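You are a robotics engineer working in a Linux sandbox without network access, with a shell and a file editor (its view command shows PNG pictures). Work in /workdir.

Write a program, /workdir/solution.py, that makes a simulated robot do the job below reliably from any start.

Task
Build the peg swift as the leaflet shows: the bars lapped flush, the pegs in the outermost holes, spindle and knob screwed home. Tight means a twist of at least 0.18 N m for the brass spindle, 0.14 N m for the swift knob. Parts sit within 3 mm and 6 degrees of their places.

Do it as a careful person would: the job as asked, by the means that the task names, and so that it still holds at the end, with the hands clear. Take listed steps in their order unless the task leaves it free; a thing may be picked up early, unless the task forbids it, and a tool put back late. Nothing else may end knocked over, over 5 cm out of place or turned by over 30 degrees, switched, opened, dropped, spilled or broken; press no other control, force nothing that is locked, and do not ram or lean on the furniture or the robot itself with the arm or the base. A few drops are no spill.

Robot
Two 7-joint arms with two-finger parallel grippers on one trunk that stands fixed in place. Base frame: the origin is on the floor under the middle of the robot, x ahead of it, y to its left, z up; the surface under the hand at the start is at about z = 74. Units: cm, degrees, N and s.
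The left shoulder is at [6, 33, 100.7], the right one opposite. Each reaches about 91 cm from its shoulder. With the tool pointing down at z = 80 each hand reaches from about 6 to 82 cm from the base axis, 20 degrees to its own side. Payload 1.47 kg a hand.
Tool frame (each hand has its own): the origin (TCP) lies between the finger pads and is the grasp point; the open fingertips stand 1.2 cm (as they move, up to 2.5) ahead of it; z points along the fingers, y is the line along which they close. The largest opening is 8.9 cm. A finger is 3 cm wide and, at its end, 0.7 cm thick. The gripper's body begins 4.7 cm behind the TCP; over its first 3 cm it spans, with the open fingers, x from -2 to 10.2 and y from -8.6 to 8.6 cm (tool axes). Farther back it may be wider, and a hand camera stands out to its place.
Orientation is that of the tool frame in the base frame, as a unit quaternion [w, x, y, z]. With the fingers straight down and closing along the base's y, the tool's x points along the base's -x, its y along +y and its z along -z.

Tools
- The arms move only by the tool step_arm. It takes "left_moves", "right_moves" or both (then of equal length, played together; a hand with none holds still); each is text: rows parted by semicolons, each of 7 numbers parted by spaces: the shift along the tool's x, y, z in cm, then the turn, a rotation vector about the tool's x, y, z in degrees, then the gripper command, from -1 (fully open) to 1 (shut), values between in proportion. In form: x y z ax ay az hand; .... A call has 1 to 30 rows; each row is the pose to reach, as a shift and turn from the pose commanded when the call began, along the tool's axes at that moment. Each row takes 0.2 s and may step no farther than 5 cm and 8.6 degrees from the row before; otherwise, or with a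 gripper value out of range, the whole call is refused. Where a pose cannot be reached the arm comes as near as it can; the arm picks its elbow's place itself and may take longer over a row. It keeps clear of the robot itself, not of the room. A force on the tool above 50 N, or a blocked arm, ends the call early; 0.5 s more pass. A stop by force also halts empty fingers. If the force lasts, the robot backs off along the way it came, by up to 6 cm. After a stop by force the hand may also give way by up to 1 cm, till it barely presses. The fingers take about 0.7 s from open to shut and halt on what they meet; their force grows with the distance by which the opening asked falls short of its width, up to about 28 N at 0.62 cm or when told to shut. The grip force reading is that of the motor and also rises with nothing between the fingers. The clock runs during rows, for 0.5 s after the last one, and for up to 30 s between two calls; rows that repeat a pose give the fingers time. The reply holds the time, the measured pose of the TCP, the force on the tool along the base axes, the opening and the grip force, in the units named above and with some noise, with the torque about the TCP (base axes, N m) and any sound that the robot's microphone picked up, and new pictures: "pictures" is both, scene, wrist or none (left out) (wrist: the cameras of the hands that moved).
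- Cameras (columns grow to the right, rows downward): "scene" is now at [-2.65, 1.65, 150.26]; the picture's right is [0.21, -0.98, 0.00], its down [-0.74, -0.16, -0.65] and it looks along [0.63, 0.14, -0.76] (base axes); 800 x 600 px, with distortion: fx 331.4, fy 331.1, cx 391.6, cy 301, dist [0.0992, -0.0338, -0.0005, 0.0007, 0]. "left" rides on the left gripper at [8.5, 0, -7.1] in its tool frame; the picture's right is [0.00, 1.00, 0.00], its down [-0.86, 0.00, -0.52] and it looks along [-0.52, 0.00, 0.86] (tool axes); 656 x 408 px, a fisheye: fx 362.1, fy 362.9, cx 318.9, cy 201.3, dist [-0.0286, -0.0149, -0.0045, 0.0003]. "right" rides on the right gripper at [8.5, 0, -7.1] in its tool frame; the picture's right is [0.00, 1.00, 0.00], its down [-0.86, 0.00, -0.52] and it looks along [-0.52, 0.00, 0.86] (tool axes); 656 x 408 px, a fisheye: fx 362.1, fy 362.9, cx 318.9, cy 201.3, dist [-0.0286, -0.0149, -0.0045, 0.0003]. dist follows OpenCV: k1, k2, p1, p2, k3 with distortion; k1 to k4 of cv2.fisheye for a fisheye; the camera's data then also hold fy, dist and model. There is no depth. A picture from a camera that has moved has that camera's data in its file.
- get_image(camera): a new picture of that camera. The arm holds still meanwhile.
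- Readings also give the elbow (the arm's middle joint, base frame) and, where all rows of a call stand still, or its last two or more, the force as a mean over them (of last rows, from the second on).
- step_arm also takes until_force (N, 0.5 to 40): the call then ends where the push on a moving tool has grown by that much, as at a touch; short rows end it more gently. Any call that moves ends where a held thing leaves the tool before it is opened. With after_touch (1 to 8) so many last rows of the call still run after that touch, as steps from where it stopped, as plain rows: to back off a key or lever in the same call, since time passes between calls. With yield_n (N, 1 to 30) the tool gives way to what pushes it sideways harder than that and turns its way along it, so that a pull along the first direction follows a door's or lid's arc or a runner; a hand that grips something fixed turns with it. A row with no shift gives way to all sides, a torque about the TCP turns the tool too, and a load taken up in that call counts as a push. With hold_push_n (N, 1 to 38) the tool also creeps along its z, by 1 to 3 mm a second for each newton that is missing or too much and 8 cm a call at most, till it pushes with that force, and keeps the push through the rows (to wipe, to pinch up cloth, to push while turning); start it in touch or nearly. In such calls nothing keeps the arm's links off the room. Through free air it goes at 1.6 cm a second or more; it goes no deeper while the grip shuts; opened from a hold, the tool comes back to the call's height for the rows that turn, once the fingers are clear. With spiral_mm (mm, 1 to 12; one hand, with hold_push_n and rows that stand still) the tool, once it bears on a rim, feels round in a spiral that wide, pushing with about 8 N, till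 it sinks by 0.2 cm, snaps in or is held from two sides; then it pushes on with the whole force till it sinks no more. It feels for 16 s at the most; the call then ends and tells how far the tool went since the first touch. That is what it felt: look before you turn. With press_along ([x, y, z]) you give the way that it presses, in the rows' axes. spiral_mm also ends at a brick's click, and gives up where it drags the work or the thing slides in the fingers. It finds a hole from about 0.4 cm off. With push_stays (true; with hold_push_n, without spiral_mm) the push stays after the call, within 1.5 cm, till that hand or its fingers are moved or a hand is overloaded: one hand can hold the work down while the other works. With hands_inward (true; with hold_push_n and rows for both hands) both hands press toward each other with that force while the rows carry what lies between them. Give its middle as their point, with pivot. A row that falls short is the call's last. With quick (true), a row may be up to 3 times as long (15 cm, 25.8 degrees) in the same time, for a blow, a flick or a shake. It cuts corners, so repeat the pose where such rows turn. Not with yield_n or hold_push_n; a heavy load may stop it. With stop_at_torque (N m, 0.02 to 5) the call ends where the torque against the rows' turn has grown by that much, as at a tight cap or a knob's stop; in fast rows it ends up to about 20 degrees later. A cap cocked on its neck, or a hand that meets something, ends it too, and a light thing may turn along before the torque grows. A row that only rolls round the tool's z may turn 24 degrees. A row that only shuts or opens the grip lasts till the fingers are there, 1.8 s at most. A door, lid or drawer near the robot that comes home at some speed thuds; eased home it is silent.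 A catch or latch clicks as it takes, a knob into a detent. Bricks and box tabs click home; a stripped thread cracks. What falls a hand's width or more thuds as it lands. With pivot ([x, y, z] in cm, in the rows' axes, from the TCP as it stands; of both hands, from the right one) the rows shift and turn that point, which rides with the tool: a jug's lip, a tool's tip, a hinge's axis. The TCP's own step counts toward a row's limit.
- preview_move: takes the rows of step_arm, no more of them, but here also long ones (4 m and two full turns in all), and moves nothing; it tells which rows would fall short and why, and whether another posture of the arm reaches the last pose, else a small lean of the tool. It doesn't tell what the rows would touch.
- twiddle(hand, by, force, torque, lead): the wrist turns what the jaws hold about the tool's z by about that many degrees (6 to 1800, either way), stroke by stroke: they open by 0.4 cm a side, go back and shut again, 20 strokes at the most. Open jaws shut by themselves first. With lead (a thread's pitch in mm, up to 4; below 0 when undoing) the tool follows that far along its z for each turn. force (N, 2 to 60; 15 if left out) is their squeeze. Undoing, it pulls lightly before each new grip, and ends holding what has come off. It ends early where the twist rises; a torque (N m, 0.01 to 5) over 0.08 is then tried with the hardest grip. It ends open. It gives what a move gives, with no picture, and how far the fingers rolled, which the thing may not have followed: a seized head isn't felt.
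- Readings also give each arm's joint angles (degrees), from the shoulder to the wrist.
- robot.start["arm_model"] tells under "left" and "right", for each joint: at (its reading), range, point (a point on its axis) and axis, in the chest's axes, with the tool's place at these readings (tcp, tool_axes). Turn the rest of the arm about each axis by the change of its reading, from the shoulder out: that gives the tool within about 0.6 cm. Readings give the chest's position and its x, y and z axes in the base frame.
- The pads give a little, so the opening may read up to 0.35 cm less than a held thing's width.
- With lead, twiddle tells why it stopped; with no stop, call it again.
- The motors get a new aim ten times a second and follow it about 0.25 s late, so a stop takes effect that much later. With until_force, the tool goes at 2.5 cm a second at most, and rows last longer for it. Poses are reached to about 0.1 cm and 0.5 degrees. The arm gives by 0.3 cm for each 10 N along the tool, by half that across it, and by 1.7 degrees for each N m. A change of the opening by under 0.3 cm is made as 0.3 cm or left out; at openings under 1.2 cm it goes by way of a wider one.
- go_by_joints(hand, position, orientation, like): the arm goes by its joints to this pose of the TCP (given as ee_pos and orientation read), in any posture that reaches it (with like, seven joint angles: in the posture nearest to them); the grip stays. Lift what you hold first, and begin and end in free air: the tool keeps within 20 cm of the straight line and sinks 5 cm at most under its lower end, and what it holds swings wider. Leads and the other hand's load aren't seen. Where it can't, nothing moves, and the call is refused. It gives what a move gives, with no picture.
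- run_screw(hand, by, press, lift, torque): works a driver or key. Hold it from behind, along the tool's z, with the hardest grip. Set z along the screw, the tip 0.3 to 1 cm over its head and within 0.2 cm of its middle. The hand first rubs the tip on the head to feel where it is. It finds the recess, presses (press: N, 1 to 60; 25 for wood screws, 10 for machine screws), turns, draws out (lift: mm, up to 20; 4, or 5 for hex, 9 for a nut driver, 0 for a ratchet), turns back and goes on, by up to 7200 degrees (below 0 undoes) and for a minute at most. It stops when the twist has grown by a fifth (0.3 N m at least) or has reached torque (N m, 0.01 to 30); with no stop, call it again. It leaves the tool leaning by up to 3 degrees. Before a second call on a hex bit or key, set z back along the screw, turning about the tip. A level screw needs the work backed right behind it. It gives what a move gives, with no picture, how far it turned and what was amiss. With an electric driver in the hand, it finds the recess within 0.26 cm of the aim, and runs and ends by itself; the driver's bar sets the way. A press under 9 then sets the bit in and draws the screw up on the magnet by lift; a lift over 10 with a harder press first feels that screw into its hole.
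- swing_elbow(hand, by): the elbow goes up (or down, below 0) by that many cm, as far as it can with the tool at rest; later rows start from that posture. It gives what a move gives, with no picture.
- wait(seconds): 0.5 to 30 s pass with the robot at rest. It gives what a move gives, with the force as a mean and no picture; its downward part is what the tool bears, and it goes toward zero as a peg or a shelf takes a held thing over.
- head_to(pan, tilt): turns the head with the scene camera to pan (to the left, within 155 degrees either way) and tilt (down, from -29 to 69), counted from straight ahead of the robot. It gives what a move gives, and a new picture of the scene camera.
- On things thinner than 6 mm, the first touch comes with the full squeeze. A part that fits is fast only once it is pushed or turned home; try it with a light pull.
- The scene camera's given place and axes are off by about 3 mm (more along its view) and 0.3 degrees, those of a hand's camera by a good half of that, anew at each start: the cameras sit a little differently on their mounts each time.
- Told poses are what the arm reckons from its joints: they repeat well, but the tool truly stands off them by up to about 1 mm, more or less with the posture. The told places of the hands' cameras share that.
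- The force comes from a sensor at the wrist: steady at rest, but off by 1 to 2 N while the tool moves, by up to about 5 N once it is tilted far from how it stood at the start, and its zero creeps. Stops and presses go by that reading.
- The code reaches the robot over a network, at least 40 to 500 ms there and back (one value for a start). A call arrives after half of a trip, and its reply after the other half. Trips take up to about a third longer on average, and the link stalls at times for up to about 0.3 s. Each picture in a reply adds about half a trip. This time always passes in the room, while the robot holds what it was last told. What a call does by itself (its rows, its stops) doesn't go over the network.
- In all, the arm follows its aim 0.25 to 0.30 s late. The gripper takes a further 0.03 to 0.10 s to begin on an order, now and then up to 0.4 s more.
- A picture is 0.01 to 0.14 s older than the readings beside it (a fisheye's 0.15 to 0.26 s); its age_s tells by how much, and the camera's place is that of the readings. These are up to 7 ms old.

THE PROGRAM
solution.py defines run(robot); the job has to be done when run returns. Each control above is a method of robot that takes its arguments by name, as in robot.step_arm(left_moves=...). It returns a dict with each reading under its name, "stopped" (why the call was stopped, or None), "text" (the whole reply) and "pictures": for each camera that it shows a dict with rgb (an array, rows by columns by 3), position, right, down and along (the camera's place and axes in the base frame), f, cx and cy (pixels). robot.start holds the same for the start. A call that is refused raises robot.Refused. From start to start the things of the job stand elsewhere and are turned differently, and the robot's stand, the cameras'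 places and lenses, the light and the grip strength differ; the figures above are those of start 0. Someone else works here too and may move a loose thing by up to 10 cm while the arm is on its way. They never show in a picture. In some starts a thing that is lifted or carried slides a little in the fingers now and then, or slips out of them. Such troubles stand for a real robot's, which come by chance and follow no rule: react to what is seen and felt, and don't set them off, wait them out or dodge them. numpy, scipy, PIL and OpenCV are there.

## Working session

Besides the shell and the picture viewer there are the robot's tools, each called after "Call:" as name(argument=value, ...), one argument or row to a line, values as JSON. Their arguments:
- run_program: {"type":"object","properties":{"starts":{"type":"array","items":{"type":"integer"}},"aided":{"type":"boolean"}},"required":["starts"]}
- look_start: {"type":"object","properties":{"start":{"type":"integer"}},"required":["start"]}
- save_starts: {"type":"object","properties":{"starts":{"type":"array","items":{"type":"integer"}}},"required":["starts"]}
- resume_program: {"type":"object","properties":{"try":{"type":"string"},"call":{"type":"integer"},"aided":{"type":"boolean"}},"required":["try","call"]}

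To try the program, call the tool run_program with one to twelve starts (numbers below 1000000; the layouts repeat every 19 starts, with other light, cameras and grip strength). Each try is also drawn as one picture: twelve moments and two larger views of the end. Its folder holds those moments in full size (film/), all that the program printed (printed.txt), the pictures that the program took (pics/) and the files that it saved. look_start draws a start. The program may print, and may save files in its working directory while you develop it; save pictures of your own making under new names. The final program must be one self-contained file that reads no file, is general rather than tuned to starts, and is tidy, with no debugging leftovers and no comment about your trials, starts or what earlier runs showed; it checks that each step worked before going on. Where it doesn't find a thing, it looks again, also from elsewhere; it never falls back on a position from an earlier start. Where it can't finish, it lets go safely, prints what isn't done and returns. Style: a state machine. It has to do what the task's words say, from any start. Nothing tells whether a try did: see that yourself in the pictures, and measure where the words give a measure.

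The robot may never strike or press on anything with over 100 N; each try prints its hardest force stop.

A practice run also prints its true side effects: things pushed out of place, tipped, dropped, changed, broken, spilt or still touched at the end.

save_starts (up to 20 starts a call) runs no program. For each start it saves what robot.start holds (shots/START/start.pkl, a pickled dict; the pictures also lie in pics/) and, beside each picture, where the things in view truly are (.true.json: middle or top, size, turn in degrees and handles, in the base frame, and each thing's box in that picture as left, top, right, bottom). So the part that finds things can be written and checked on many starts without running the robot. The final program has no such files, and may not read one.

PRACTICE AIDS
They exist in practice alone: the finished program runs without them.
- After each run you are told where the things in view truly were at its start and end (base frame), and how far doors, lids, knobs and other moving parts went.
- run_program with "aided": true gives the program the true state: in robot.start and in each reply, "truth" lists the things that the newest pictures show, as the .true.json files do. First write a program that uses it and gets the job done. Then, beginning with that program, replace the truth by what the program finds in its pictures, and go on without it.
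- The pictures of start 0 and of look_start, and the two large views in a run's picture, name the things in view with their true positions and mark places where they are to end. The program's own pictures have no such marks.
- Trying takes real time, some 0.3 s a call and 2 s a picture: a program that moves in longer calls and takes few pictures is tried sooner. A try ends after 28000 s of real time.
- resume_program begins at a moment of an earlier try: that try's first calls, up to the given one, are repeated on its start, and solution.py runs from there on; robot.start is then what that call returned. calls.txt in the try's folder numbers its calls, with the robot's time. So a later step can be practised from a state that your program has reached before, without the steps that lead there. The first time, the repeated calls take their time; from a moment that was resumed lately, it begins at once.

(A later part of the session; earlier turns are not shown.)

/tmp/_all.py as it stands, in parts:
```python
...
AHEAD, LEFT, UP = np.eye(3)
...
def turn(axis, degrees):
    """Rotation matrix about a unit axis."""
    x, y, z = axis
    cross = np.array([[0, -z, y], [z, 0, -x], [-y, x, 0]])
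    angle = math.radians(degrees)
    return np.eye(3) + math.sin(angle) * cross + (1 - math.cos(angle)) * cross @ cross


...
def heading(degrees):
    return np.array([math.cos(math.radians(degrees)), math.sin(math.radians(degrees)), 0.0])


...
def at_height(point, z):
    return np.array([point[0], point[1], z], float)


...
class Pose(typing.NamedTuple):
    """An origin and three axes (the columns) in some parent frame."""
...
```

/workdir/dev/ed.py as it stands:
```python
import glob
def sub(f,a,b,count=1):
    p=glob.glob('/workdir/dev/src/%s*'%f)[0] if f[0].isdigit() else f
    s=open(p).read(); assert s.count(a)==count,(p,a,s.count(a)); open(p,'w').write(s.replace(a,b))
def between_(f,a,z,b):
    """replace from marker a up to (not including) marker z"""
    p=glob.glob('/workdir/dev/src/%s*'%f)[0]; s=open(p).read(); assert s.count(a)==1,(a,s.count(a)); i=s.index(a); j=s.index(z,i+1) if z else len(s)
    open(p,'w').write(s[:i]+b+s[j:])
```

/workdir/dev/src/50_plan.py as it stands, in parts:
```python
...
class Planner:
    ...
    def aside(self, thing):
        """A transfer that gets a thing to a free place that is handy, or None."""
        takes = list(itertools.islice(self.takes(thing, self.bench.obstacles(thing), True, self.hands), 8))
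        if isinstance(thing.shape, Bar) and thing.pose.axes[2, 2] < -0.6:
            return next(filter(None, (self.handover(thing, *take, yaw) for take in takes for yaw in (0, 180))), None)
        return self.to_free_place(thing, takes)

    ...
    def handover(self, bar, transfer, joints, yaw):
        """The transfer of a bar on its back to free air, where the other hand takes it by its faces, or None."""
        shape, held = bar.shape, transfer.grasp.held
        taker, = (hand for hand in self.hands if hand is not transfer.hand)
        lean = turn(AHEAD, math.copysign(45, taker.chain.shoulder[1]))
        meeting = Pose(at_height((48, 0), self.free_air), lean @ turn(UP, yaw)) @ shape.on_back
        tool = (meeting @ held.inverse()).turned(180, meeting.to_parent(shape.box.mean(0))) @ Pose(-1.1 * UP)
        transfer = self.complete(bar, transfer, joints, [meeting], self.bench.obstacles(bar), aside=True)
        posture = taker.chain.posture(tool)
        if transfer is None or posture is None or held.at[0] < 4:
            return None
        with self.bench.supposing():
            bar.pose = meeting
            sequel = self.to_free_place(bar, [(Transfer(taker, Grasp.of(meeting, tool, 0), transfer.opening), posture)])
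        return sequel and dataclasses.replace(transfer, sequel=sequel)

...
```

```bash
cd /workdir && python - <<'E'
exec(open('/workdir/dev/ed.py').read())
sub('50','''for take in takes for yaw in (0, 180))), None)''','''for take in takes for yaw in range(45, 360, 90))), None)''')
sub('50','''        lean = turn(AHEAD, math.copysign(45, taker.chain.shoulder[1]))
        meeting = Pose(at_height((48, 0), self.free_air), lean @ turn(UP, yaw)) @ shape.on_back
''','''        lean = turn(AHEAD, math.copysign(45, taker.chain.shoulder[1] * heading(yaw)[0]))
        meeting = Pose(at_height((48, 0), self.free_air), turn(UP, yaw) @ lean) @ shape.on_back
''')
E
timeout 570 python dev/t_edge.py 1 16 back
```

```text
ASIDE lower foot:l y0 t0 o2.0>(45,-30) y90 n19 up1 1s
OK lower foot:r y-90 t0 o2.0>(56,2) y-180 n17
0 LOWER_FOOT 036_start43 [ 74. -18.] r19 HANDOVER | ASIDE lower foot:l y-45 t45  | OK lower foot:l y-90 t0 o2.0 1s
1 UPPER_FOOT 036_start44 [76. 29.] r30 HANDOVER | ASIDE upper foot:r y45 t45 o | OK upper foot:r y90 t0 o2.0> 2s
2 LOWER_ARM 036_start48 [42. 37.] r28 HANDOVER | ASIDE lower arm:r y45 t45 o2 | OK lower arm:r y-90 t0 o2.0> 1s
3 UPPER_ARM 036_start44 [66. 38.] r37 HANDOVER | ASIDE upper arm:r y45 t45 o2 | OK upper arm:r y105 t0 o2.0> 1s
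4 LOWER_FOOT 036_start49 [70.  8.] r13 HANDOVER | ASIDE lower foot:r y45 t45 o | OK lower foot:r y-135 t0 o2. 1s
5 UPPER_FOOT 036_start44 [69.  4.] r8 HANDOVER | ASIDE upper foot:r y-135 t45 | OK upper foot:r y-90 t0 o2.0 1s
6 LOWER_ARM 036_start44 [65. 23.] r21 HANDOVER | ASIDE lower arm:r y-135 t45  | OK lower arm:l y105 t0 o2.0> 3s
7 UPPER_ARM 036_start48 [61. 40.] r28 HANDOVER | ASIDE upper arm:r y45 t45 o2 | OK upper arm:r y-150 t15 o2. 1s
9 UPPER_FOOT 036_start39 [65. 13.] r13 HANDOVER | ASIDE upper foot:r y45 t45 o | OK upper foot:r y-90 t0 o2.0 1s
10 LOWER_ARM 036_start49 [48. 36.] r35 HANDOVER | ASIDE lower arm:r y-135 t45  | OK lower arm:r y-150 t0 o2.0 2s
11 UPPER_ARM 036_start43 [64. 17.] r21 DRAG [-2.5 -2.5] 0 serves Tr | HANDOVER | ASIDE upper arm:r y-135 t47  | OK upper arm:l y-90 t0 o2.0> 4s
12 LOWER_FOOT 036_start46 [53. -1.] r2 HANDOVER | ASIDE lower foot:l y45 t45 o | OK lower foot:l y-165 t0 o2. 1s
13 UPPER_FOOT 036_start46 [61. 27.] r29 HANDOVER | ASIDE upper foot:r y45 t45 o | OK upper foot:r y-120 t0 o2. 1s
14 LOWER_ARM 036_start47 [50. 40.] r34 HANDOVER | ASIDE lower arm:r y45 t45 o2 | OK lower arm:r y150 t0 o2.0> 1s
15 UPPER_ARM 036_start43 [55. 28.] r33 HANDOVER | ASIDE upper arm:r y45 t45 o2 | OK upper arm:r y120 t0 o2.0> 1s
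```

```bash
cd /workdir && ls && ls dev dev/src && wc -l dev/src/*.py && ls runs | tail -20 && df -h . | tail -1
```

```text
dev
pics
runs
shots
solution.py
start0
dev:
benches.pkl
build.py
cam.py
devlog.py
ed.py
env.py
exp1.py
lg.py
lib0.py
m1.py
ov.py
sh.py
src
src_029
src_032
src_035
src_old
stats.py
t_case.py
t_drag.py
t_edge.py
t_plan.py
t_stray.py
t_survey.py
tail.py

dev/src:
00_head.py
10_geom.py
20_picture.py
25_fit.py
30_parts.py
35_survey.py
40_hand.py
50_plan.py
60_skills.py
70_machine.py
    21 dev/src/00_head.py
   214 dev/src/10_geom.py
    62 dev/src/20_picture.py
   165 dev/src/25_fit.py
   299 dev/src/30_parts.py
   308 dev/src/35_survey.py
   144 dev/src/40_hand.py
   371 dev/src/50_plan.py
   599 dev/src/60_skills.py
   185 dev/src/70_machine.py
  2368 total
034_start10
035_start13
035_start16
035_start17
035_start18
035_start19
035_start22
036_start38
036_start39
036_start40
036_start41
036_start42
036_start43
036_start44
036_start45
036_start46
036_start47
036_start48
036_start49
037_start40
/dev/vda        252G  3.6G   78G   5% /
```

```bash
cd /workdir && cat dev/src/00_head.py dev/src/10_geom.py dev/src/30_parts.py
```

```text
"""Builds the peg swift.

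A state machine works through the leaflet's steps. Before each step the scene camera surveys the table; the
hand cameras then fit the parts' outlines to a fraction of a millimetre. Every step is checked by touch and by
sight, and a step that fails is tried again from a new survey. Units: cm, degrees, N, N m.
"""

import collections
import contextlib
import copy
import dataclasses
import enum
import functools
import itertools
import math
import typing

import cv2
import numpy as np
from scipy import optimize, spatial
from scipy.spatial.transform import Rotation


# ---------------------------------------------------------------- geometry

AHEAD, LEFT, UP = np.eye(3)
TOOL_DOWN = np.diag([-1.0, 1.0, -1.0])


def turn(axis, degrees):
    """Rotation matrix about a unit axis."""
    x, y, z = axis
    cross = np.array([[0, -z, y], [z, 0, -x], [-y, x, 0]])
    angle = math.radians(degrees)
    return np.eye(3) + math.sin(angle) * cross + (1 - math.cos(angle)) * cross @ cross


def rotvec(matrix):
    return Rotation.from_matrix(matrix).as_rotvec(degrees=True)


def from_rotvec(vector):
    return Rotation.from_rotvec(vector, degrees=True).as_matrix()


def tool_axes(yaw, tilt=0.0):
    """Axes of a tool whose camera looks toward the heading yaw; a tilt swings the fingers that way."""
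    return turn(UP, yaw) @ turn(LEFT, -tilt) @ TOOL_DOWN


def heading(degrees):
    return np.array([math.cos(math.radians(degrees)), math.sin(math.radians(degrees)), 0.0])


def bearing(vector):
    return math.degrees(math.atan2(vector[1], vector[0]))


def wrap(angle, period=360.0):
    return (angle + period / 2) % period - period / 2


def unit(vector):
    return vector / np.linalg.norm(vector, axis=-1, keepdims=True)


def at_height(point, z):
    return np.array([point[0], point[1], z], float)


def flat_distance(a, b):
    return np.linalg.norm((np.asarray(a) - b)[..., :2], axis=-1)


def lattice(xs, ys, zs):
    """All combinations of the given coordinates."""
    return np.stack(np.meshgrid(xs, ys, zs, indexing="ij"), -1).reshape(-1, 3).astype(float)


def spaced(low, high, spacing):
    return np.linspace(low, high, math.ceil((high - low) / spacing) + 1)


class Pose(typing.NamedTuple):
    """An origin and three axes (the columns) in some parent frame."""

    at: np.ndarray
    axes: np.ndarray = np.eye(3)

    @classmethod
    def level(cls, at, yaw):
        return cls(np.array(at, float), turn(UP, yaw))

    @property
    def yaw(self):
        return bearing(self.axes[:, 1]) - 90 if abs(self.axes[2, 1]) < 0.9 else bearing(self.axes[:, 0])

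    def __matmul__(self, other):
        return Pose(self.to_parent(other.at), self.axes @ other.axes)

    def inverse(self):
        return Pose(-self.at @ self.axes, self.axes.T)

    def to_parent(self, points):
        return points @ self.axes.T + self.at

    def to_local(self, points):
        return (points - self.at) @ self.axes

    def shifted(self, shift):
        return Pose(self.at + shift, self.axes)

    def rotated(self, rotation, centre):
        return Pose(centre + rotation @ (self.at - centre), rotation @ self.axes)

    def turned(self, degrees, centre=None):
        """Turned about the vertical through the centre, by default its own origin."""
        return self.rotated(turn(UP, degrees), self.at if centre is None else centre)


ORIGIN = Pose(np.zeros(3))


def between(start, end, step=3.0, swing=7.0, winding=0):
    """Poses from start (left out) to end, at most step cm and swing degrees apart.

    winding adds whole turns about the vertical.
    """
    yaw = wrap(end.yaw - start.yaw) + 360 * winding
    lean = rotvec(turn(UP, -yaw) @ end.axes @ start.axes.T)
    count = math.ceil(max(np.linalg.norm(end.at - start.at) / step, np.linalg.norm(lean + yaw * UP) / swing, 1))
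    return [Pose(start.at + share * (end.at - start.at), turn(UP, share * yaw) @ from_rotvec(share * lean) @ start.axes)
            for share in np.arange(1, count + 1) / count]


def box_distance(points, boxes):
    """The least distance from any of the points to any of the boxes, each given by two opposite corners."""
    if not len(points):
        return math.inf
    gaps = np.maximum(np.maximum(boxes[:, 0] - points[:, None], points[:, None] - boxes[:, 1]), 0)
    return math.sqrt((gaps * gaps).sum(2).min())


def corners(box):
    return lattice(*np.transpose(box))


# ---------------------------------------------------------------- the robot's build

def fingertip(opening):
    """How far the fingertips stand ahead of the TCP; they swing forward as they shut."""
    return math.sqrt(5.5 ** 2 - ((opening - 1.7) / 2) ** 2) - 3.0


def finger_boxes(opening):
    """Boxes round the fingers and their links, in the tool frame."""
    tip, half = fingertip(opening), opening / 2
    return np.array([np.sort([(-1.55, side * half, tip - back), (1.55, side * (half + thick), tip - front)], 0)
                     for thick, front, back in ((0.8, 0, 2.5), (1.5, 2.0, 5), (2.4, 4.0, 7)) for side in (1, -1)])


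BODY_BOXES = np.array([[(-2.0, -8.6, -7.7), (10.6, 8.6, -4.7)],
                       [(-4.5, -8.6, -15.0), (11.0, 8.6, -7.7)],
                       [(-6.5, -6.5, -30.0), (6.5, 6.5, -15.0)]])


class Chain:
    """Kinematics of one arm, from the robot's own arm model."""

    def __init__(self, model, chest):
        self.rest = np.array(model["at"], float)
        self.limits = np.array(model["range"], float)
        self.points = chest.to_parent(np.array(model["point"], float))
        self.axes = unit(np.array(model["axis"], float) @ chest.axes.T)
        self.tool = chest @ Pose(np.array(model["tcp"], float), np.array(model["tool_axes"], float).T)
        self.shoulder, elbow, wrist = self.points[[0, 3, 4]]
        self.span = np.linalg.norm(elbow - self.shoulder) + np.linalg.norm(wrist - elbow)
        self.wrist = self.tool.to_local(wrist)
        self.roll_sign = np.sign(self.axes[6] @ self.tool.axes[:, 2])

    def forward(self, joints):
        """The tool's pose, a point on each joint's axis, and those axes."""
        spin, shift = np.eye(3), np.zeros(3)
        points, axes = np.empty((7, 3)), np.empty((7, 3))
        for i in range(7):
            points[i] = spin @ self.points[i] + shift
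            axes[i] = spin @ self.axes[i]
            spin = spin @ turn(self.axes[i], joints[i] - self.rest[i])
            shift = points[i] - spin @ self.points[i]
        return Pose(shift, spin) @ self.tool, points, axes

    def solve(self, pose, seed):
        """The joints nearest to the seed that reach a pose well inside their limits, or None."""
        joints = np.array(seed, float)
        for _ in range(15):
            tool, points, axes = self.forward(joints)
            twist = pose.axes @ tool.axes.T
            miss = np.r_[pose.at - tool.at, 10 * (twist - twist.T)[(2, 0, 1), (1, 2, 0)]]
            if np.abs(miss).max() < 0.1:
                at_ease = ((joints > self.limits[:, 0] + 8).all() and (joints < self.limits[:, 1] - 8).all()
                           and np.linalg.norm(points[4] - self.shoulder) < self.span - 0.7
                           and points[3, 2] > self.shoulder[2] + 2)
                return joints if at_ease else None
            jacobian = np.vstack([np.cross(axes, tool.at - points).T, 20 * axes.T])
            step = np.degrees(jacobian.T @ np.linalg.solve(jacobian @ jacobian.T + 0.3 * np.eye(6), miss))
            joints += step * min(1.0, 20 / np.abs(step).max())
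        return None

    def spare_reach(self, pose):
        """About how much farther the wrist could be from the shoulder than at this pose."""
        x, y, z = pose.to_local(self.shoulder)
        return self.span - math.hypot(math.hypot(x, y) - math.hypot(*self.wrist[:2]), z - self.wrist[2])

    def raised(self, pose, z):
        """The pose lifted to at least a height, and drawn toward the shoulder as far as the reach demands."""
        pose = Pose(at_height(pose.at, max(z, pose.at[2])), pose.axes)
        return pose.shifted(max(0.0, 2.0 - self.spare_reach(pose)) * heading(bearing(self.shoulder - pose.at)))

    def posture(self, pose):
        """The elbow-up joints for a pose, or None."""
        if self.spare_reach(pose) < 0:
            return None
        outward = bearing(pose.to_parent(self.wrist[2] * UP) - self.shoulder)
        seed = np.array([outward * self.axes[0, 2], 25, 0, 95, 0, 60, 0])
        seed[6] = self.roll_sign * wrap(self.forward(seed)[0].yaw - pose.yaw)
        return self.solve(pose, seed)

    def follow(self, poses, joints):
        """The joints in which the arm ends a run through the poses, or None if it can't follow them."""
        for pose in poses:
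            reached = self.solve(pose, joints)
            if reached is None or np.abs(reached - joints).max() > 25:
                return None
            joints = reached
        return joints


# ---------------------------------------------------------------- the shapes of the things

STEEP_AND_SLANTING = (0, -15, -30, -45)


def slab(low, high):
    return lattice(spaced(low[0], high[0], 0.9), spaced(low[1], high[1], 0.9), (low[2], high[2]))


def lathe(profile):
    rings = [(r0 + share * (r1 - r0), z0 + share * (z1 - z0)) for (r0, z0), (r1, z1) in itertools.pairwise(profile)
             for share in np.linspace(0, 1, 2 + int(z1 - z0))]
    return np.concatenate([round_edge(z * UP, radius, ANY_CHANGE, 10)[:, 0] for radius, z in rings])


def pinch(point, axes, width):
    """The tool pose with these axes at which the pads meet a point while the fingertips just clear the floor."""
    pad = lattice(np.linspace(-1.5, 1.5, 7), (0,), fingertip(width) - np.linspace(0, 3, 13)) @ axes.T
    z = 0.3 - pad[:, 2].min() + abs(axes[2, 1]) * (width / 2 + 1.2)
    touching = np.exp(-((pad[:, 2] + z - point[2]) / 0.6) ** 2)
    return Pose(at_height(point - touching @ pad / touching.sum(), z), axes)


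class Grasp(typing.NamedTuple):
    """The tool's pose in a thing's frame before the fingers shut, and the thing's in the tool's frame after."""

    tool: Pose
    held: Pose
    cost: float

    @classmethod
    def of(cls, pose, tool, cost, settled=None):
        return cls(pose.inverse() @ tool, tool.inverse() @ (settled or pose), cost)


class Shape:
    """A shape's z axis points up as it stands in the finished swift.

    skin is a cloud of points on its surface; tint its colour against the table top's (differences of logarithms:
    light, red - green, green - blue); width the opening at which it is held, and waist by how much that
    may be less; resting its pose on the table; view where the hand holds it, from over its seat, to see both
    (ahead, aside, up); turns how far the survey may mistake its yaw; sure_share how much of an outline has to show
    for the later ways to lie to be ruled out.
    """

    skin: np.ndarray
    tint: tuple
    width: float
    waist = 0.0
    resting = ORIGIN
    view = (5.0, 0.0, 1.5)
    tilts = (0, -15, -30)
    turns = (0,)
    sure_share = 1.0

    def box(self):
        return np.array([self.skin.min(0), self.skin.max(0)])

    @property
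    def rests(self):
        """The poses in which it may be set down, the best first."""
        return (self.resting,)

    def is_round(self, rest):
        """Whether its yaw makes no difference when it rests so."""
        return abs(rest.axes[2, 2]) > 0.9 and not isinstance(self, Bar)

    def is_upset(self, pose):
        return abs(pose.axes[2, 2] - self.resting.axes[2, 2]) > 0.5

    def lies(self, _yaw):
        """The ways in which it may lie after a fall, the most telling outline first, each as some poses to try."""
        return [[ORIGIN]]

    def grasps(self, _pose, any_way):
        """The grasps that serve to build it in or, with any_way, all that serve to move it."""
        return self.grasps_round(ORIGIN, self.box.mean(0), STEEP_AND_SLANTING if any_way else self.tilts)

    def releases(self, pose, _held):
        """The poses in which it may be let go, so as to come to rest in a pose."""
        return [pose.turned(yaw) for yaw in range(0, 360, 30)] if self.is_round(pose) else [pose]

    def grasps_round(self, standing, point, tilts):
        """Grasps of a round thing from all sides."""
        return [Grasp.of(standing, pinch(point, tool_axes(0, tilt), self.width).turned(yaw, ORIGIN.at), -tilt / 15, standing.turned(yaw))
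                for yaw in range(0, 360, 20) for tilt in tilts]

    def grasps_across(self, lying, middle, offsets, tilts, rolls):
        """Grasps across a lying thing; one taken with a roll turns about its length till it lies flat on the pads."""
        grasps, middle = [], lying.to_parent(middle)
        for yaw, offset, tilt, roll in itertools.product((0, 180), offsets, tilts, rolls):
            rolled = turn(heading(yaw), roll)
            tool = pinch(middle + offset * heading(yaw), rolled @ tool_axes(yaw, tilt), self.width)
            grasps.append(Grasp.of(lying, tool, abs(tilt) / 15 + abs(roll) / 5 + abs(offset) / 8, lying.rotated(rolled, middle)))
        return grasps


class Bar(Shape):
    view = (0.0, 5.0, 2.5)
    turns = (-3, -1.5, 0, 1.5, 3)

    def __init__(self, length, width, bottom, top, bore, peg_holes, tint, notch_up):
        self.length, self.width, self.top, self.bore, self.peg_holes, self.tint = length, width, top, bore, peg_holes, tint
        self.skin = slab((-length / 2, -width / 2, bottom), (length / 2, width / 2, top))
        self.waist = width - (top - bottom)
        low, high = sorted(((bottom + top) / 2, bottom if notch_up else top))
        self.lap = np.array([(0.3 - width / 2, -width / 2, low), (width / 2 - 0.3, width / 2, high)])
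        self.on_edge = {side: Pose(width / 2 * UP, turn(AHEAD, 90 * side)) for side in (1, -1)}
        self.on_back = Pose(top * UP, turn(AHEAD, 180))

    def holes(self, eye):
        face = int(eye[2] > 0)
        rims = [round_edge((end * x, 0, self.box[face, 2]), 0.455, WARMER, 20, hole=True) for x in self.peg_holes for end in (1, -1)]
        rims = np.concatenate([round_edge(self.lap[face, 2] * UP, self.bore, WARMER, 36, hole=True), *rims])
        return rims[np.abs(unit(eye - rims[:, 0])[:, 2]) > 0.35]

    def outline(self, eye):
        ends, lap = (block_outline(eye, box, WOODIER) for box in (self.box, self.lap))
        return np.concatenate([ends[np.abs(ends[:, 0, 0]) > self.width / 2 + 0.6], lap[lap[:, 1, 0] > 0.5], self.holes(eye)])

    def sides(self, eye):
        """The outline without the middle, where bars lap."""
        samples = self.outline(eye)
        return samples[np.abs(samples[:, 0, 0]) > self.width / 2]

    def lies(self, yaw):
        turns = [Pose.level(ORIGIN.at, yaw + turned) for turned in range(-12, 13, 3)]
        slopes = [pose @ Pose(ORIGIN.at, turn(LEFT, pitch)) for pose in turns for pitch in (-15, -7, 0, 7, 15)]
        return [slopes, [pose @ self.on_back for pose in slopes], *([pose @ lie for pose in turns] for lie in self.on_edge.values())]

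    def grasps(self, pose, any_way):
        """On its edge it is taken by its faces, near the top."""
        middle = self.box.mean(0)
        if not any_way:
            return [] if self.is_upset(pose) else self.grasps_across(ORIGIN, middle, (4.4, 6.0), self.tilts, (0,))
        if abs(pose.axes[2, 1]) > 0.8:
            lying, height = self.on_edge[round(pose.axes[2, 1])], self.width - 1.4 + fingertip(self.top)
            return [Grasp.of(lying, Pose(at_height(lying.to_parent(middle + x * AHEAD), height), tool_axes(yaw, tilt)), -tilt / 15)
                    for yaw in (0, 180) for x in (4.4, -4.4) for tilt in self.tilts]
        lying = ORIGIN if pose.axes[2, 2] > 0 else self.on_back
        return self.grasps_across(lying, middle, (4.4, -4.4, 8, -8), self.tilts, (0, 8, -8, 15, -15))

    def releases(self, pose, held):
        """Held by its faces it is leant over so far that it settles flat."""
        side = -round(held.axes[2, 1])
        return [pose @ ORIGIN.rotated(turn(AHEAD, 50 * side), -side * self.width / 2 * LEFT)]


class Rod(Shape):
    """A round shape that lies on its side. grips are the heights on its axis at which it may be held, the best first."""

    grips: tuple
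    slants: tuple

    def lies(self, _yaw):
        return [[self.resting.turned(yaw, np.zeros(3)) for yaw in range(0, 360, 9)], [ORIGIN]]

    def grasps(self, _pose, any_way):
        """To be stood up it is taken with the fingers slanting toward its lower end."""
        if any_way:
            return [grasp for grip in self.grips
                    for grasp in self.grasps_across(self.resting, grip * UP, (0,), STEEP_AND_SLANTING, (0, 15, -15, 25, -25))]
        point = self.resting.to_parent(self.grips[0] * UP)
        return [Grasp.of(self.resting, pinch(point, tool_axes(180 * (tilt > 0), tilt), self.width).shifted(-0.1 * UP), 5 * rank)
                for rank, tilt in enumerate(self.slants)]


class Spindle(Rod):
    """Its origin is the middle of the brass barrel; the stud points down, the pin up."""

    skin = lathe([(0.4, -2.95), (0.4, -1.5), (1.5, -1.49), (1.5, 1.49), (0.5, 1.5), (0.5, 5.2)])
    tint, width = (-0.25, 0.29, 0.86), 3.0
    resting = Pose(1.48 * UP, turn(LEFT, 90))
    grips, slants = (0.4,), (26, 31)
    view = (3.0, 3.5, 2.5)
    turns = range(-180, 180, 6)

    def outline(self, eye):
        pin = np.concatenate([flanks(eye, (0.498, 1.8), (0.498, 4.2), ANY_CHANGE), flanks(eye, (0.39, 4.7), (0.39, 5.1), ANY_CHANGE)])
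        unhidden = (pin[:, 0, 2] - 1.5) * math.hypot(eye[0], eye[1]) > 1.6 * (pin[:, 0, 2] - eye[2])
        parts = [pin[unhidden], flanks(eye, (1.45, -1.2), (1.45, 1.2), YELLOWER)]
        for end in (1.49, -1.49):
            if eye[2] / end > 1.5:
                parts += [arc_toward(eye, round_edge(end * UP, 1.4, YELLOWER, 60), -0.85, -0.15),
                          arc_toward(eye, round_edge(end * UP, 1.4, ANY_CHANGE, 60), low=0.3)]
            else:
                parts.append(arc_toward(eye, round_edge(end * UP, 1.43, ANY_CHANGE, 60), low=0.3))
        if eye[2] > 5.5:
            parts += [arc_toward(eye, round_edge(1.49 * UP, 0.498, ANY_CHANGE, 24), low=0.3),
                      arc_toward(eye, round_edge(5.12 * UP, 0.315, ANY_CHANGE, 24), high=-0.6)]
        return np.concatenate(parts)


class Washer(Shape):
    skin = lathe([(1.85, 0.0), (1.85, 1.0)])
    tint, width = (0.7, 0.11, 0.12), 3.7
    tilts = (0, -15)

    def outline(self, _eye):
        return np.concatenate([round_edge(UP, 1.84, ANY_CHANGE, 60), round_edge(UP, 0.535, BRIGHTER, 24, hole=True)])


class Knob(Shape):
    profile = [(1.54, 0.0), (1.58, 1.32), (1.29, 1.87), (0.7, 2.1)]
    skin = lathe(profile)
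    tint, width = (-0.9, 0.1, 0.07), 3.1
    tilts = (0,)
    sure_share = 0.7
    on_side, on_head = Pose(np.array([-1.0, 0.0, 1.56]), turn(LEFT, 90)), Pose(2.1 * UP, turn(AHEAD, 180))
    rests = (ORIGIN, on_side, on_head)

    def outline(self, eye):
        if unit(eye)[2] > -0.5:
            return silhouette(eye, self.profile, DARKER)
        return np.concatenate([round_edge(ORIGIN.at, 1.52, ANY_CHANGE, 46), round_edge(ORIGIN.at, 0.38, BRIGHTER, 36, hole=True)])

    def lies(self, _yaw):
        return [[self.on_head], [ORIGIN], [self.on_side.turned(yaw, np.zeros(3)) for yaw in range(0, 360, 15)]]

    def grasps(self, pose, any_way):
        """On its head or side it is taken with slanting fingers, to be turned over by a quarter."""
        if pose.axes[2, 2] > 0.5:
            return super().grasps(pose, any_way)
        if pose.axes[2, 2] < -0.5:
            slanting = self.grasps_round(self.on_head, 1.3 * UP - 0.5 * AHEAD, (26,))
            others = self.grasps_round(self.on_head, 1.3 * UP, STEEP_AND_SLANTING)
        else:
            slanting = [Grasp.of(self.on_side, pinch(self.on_side.to_parent(2.0 * UP), tool_axes(180, 26), self.width), -2)]
            others = self.grasps_across(self.on_side, 0.8 * UP, (0,), STEEP_AND_SLANTING, (0,))
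        return slanting + others if any_way else slanting


class Peg(Rod):
    """Its origin is the shoulder above the tenon."""

    pieces = [[(0.42, -1.45), (0.42, -0.01)], [(0.83, 0.0), (0.68, 1.5)], [(0.68, 1.51), (0.68, 6.9)],
              [(0.68, 6.91), (1.03, 8.42), (0.6, 8.92)]]
    skin = lathe([(0.42, -1.45), (0.42, -0.01), (0.83, 0.0), (0.68, 7.2), (1.03, 8.42), (0.6, 8.92)])
    tint, width, waist = (-0.35, 0.48, 0.28), 2.06, 0.7
    resting = Pose(np.array([-3.7, 0.0, 0.83]), turn(LEFT, 88.6))
    grips, slants = (8.42, 4.5, 1.0), (26, -60, -45)
    view = (0.0, 4.0, 2.0)

    def outline(self, eye):
        parts = [unhidden(eye, np.concatenate([silhouette(eye, piece, REDDER) for piece in self.pieces]), sum(self.pieces, []))]
        return np.concatenate(parts + [round_edge(8.92 * UP, 0.6, ANY_CHANGE, 30)] * bool(eye[2] > 12))

    def grasps(self, pose, any_way):
        if pose.axes[2, 2] < 0.8:
            return super().grasps(pose, any_way)
        return [Grasp.of(ORIGIN, Pose(self.grips[0] * UP, tool_axes(yaw, tilt)), -tilt / 15)
                for yaw in range(0, 360, 20) for tilt in self.tilts]


class Rack(Shape):
    skin = slab((-8.5, -6.0, 0.0), (8.5, 6.0, 2.3))
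    tint = (-0.65, 0.42, 0.36)
    seats = lattice((-0.5, 5.5), (-3.5, 3.5), (2.3,))


class Leaflet(Shape):
    """Its origin is the middle of the lower edge; it leans back along x."""

    skin = np.array([(0.6 * z, y, z) for z in spaced(0, 26.2, 1.5) for y in spaced(-21, 21, 1.5)])
    tint = (0.54, 0.13, 0.13)


FOOT_TINT, ARM_TINT = (-0.16, 0.40, 0.54), (0.32, 0.30, 0.50)
PEG_RADIUS, ROTOR_RADIUS = 19.0, 21.2
LOWER_FOOT = Bar(28.0, 4.0, 0.2, 2.15, 0.395, (), FOOT_TINT, notch_up=True)
UPPER_FOOT = Bar(28.0, 4.0, 0.2, 2.15, 0.43, (), FOOT_TINT, notch_up=False)
LOWER_ARM = Bar(42.0, 3.6, 0.03, 1.78, 0.535, (11.0, 15.0, PEG_RADIUS), ARM_TINT, notch_up=True)
UPPER_ARM = Bar(42.0, 3.6, 0.03, 1.78, 0.535, (11.0, 15.0, PEG_RADIUS), ARM_TINT, notch_up=False)


@dataclasses.dataclass(eq=False)
class Thing:
    """A thing on the table.

    The heights are those of its origin over the table: entry where it is still clear of the swift, rest where it
    comes to a stop when lowered in, seat where it ends. A thing is astray if it may lie in any way, as after a fall.
    """

    name: str
    shape: Shape
    entry: float = 0.0
    rest: float = 0.0
    seat: float = 0.0
    pose: Pose = None
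    last_pose: Pose = None
    built: bool = False
    astray: bool = False

    @property
    def points(self):
        return self.pose.to_parent(self.shape.skin)
```

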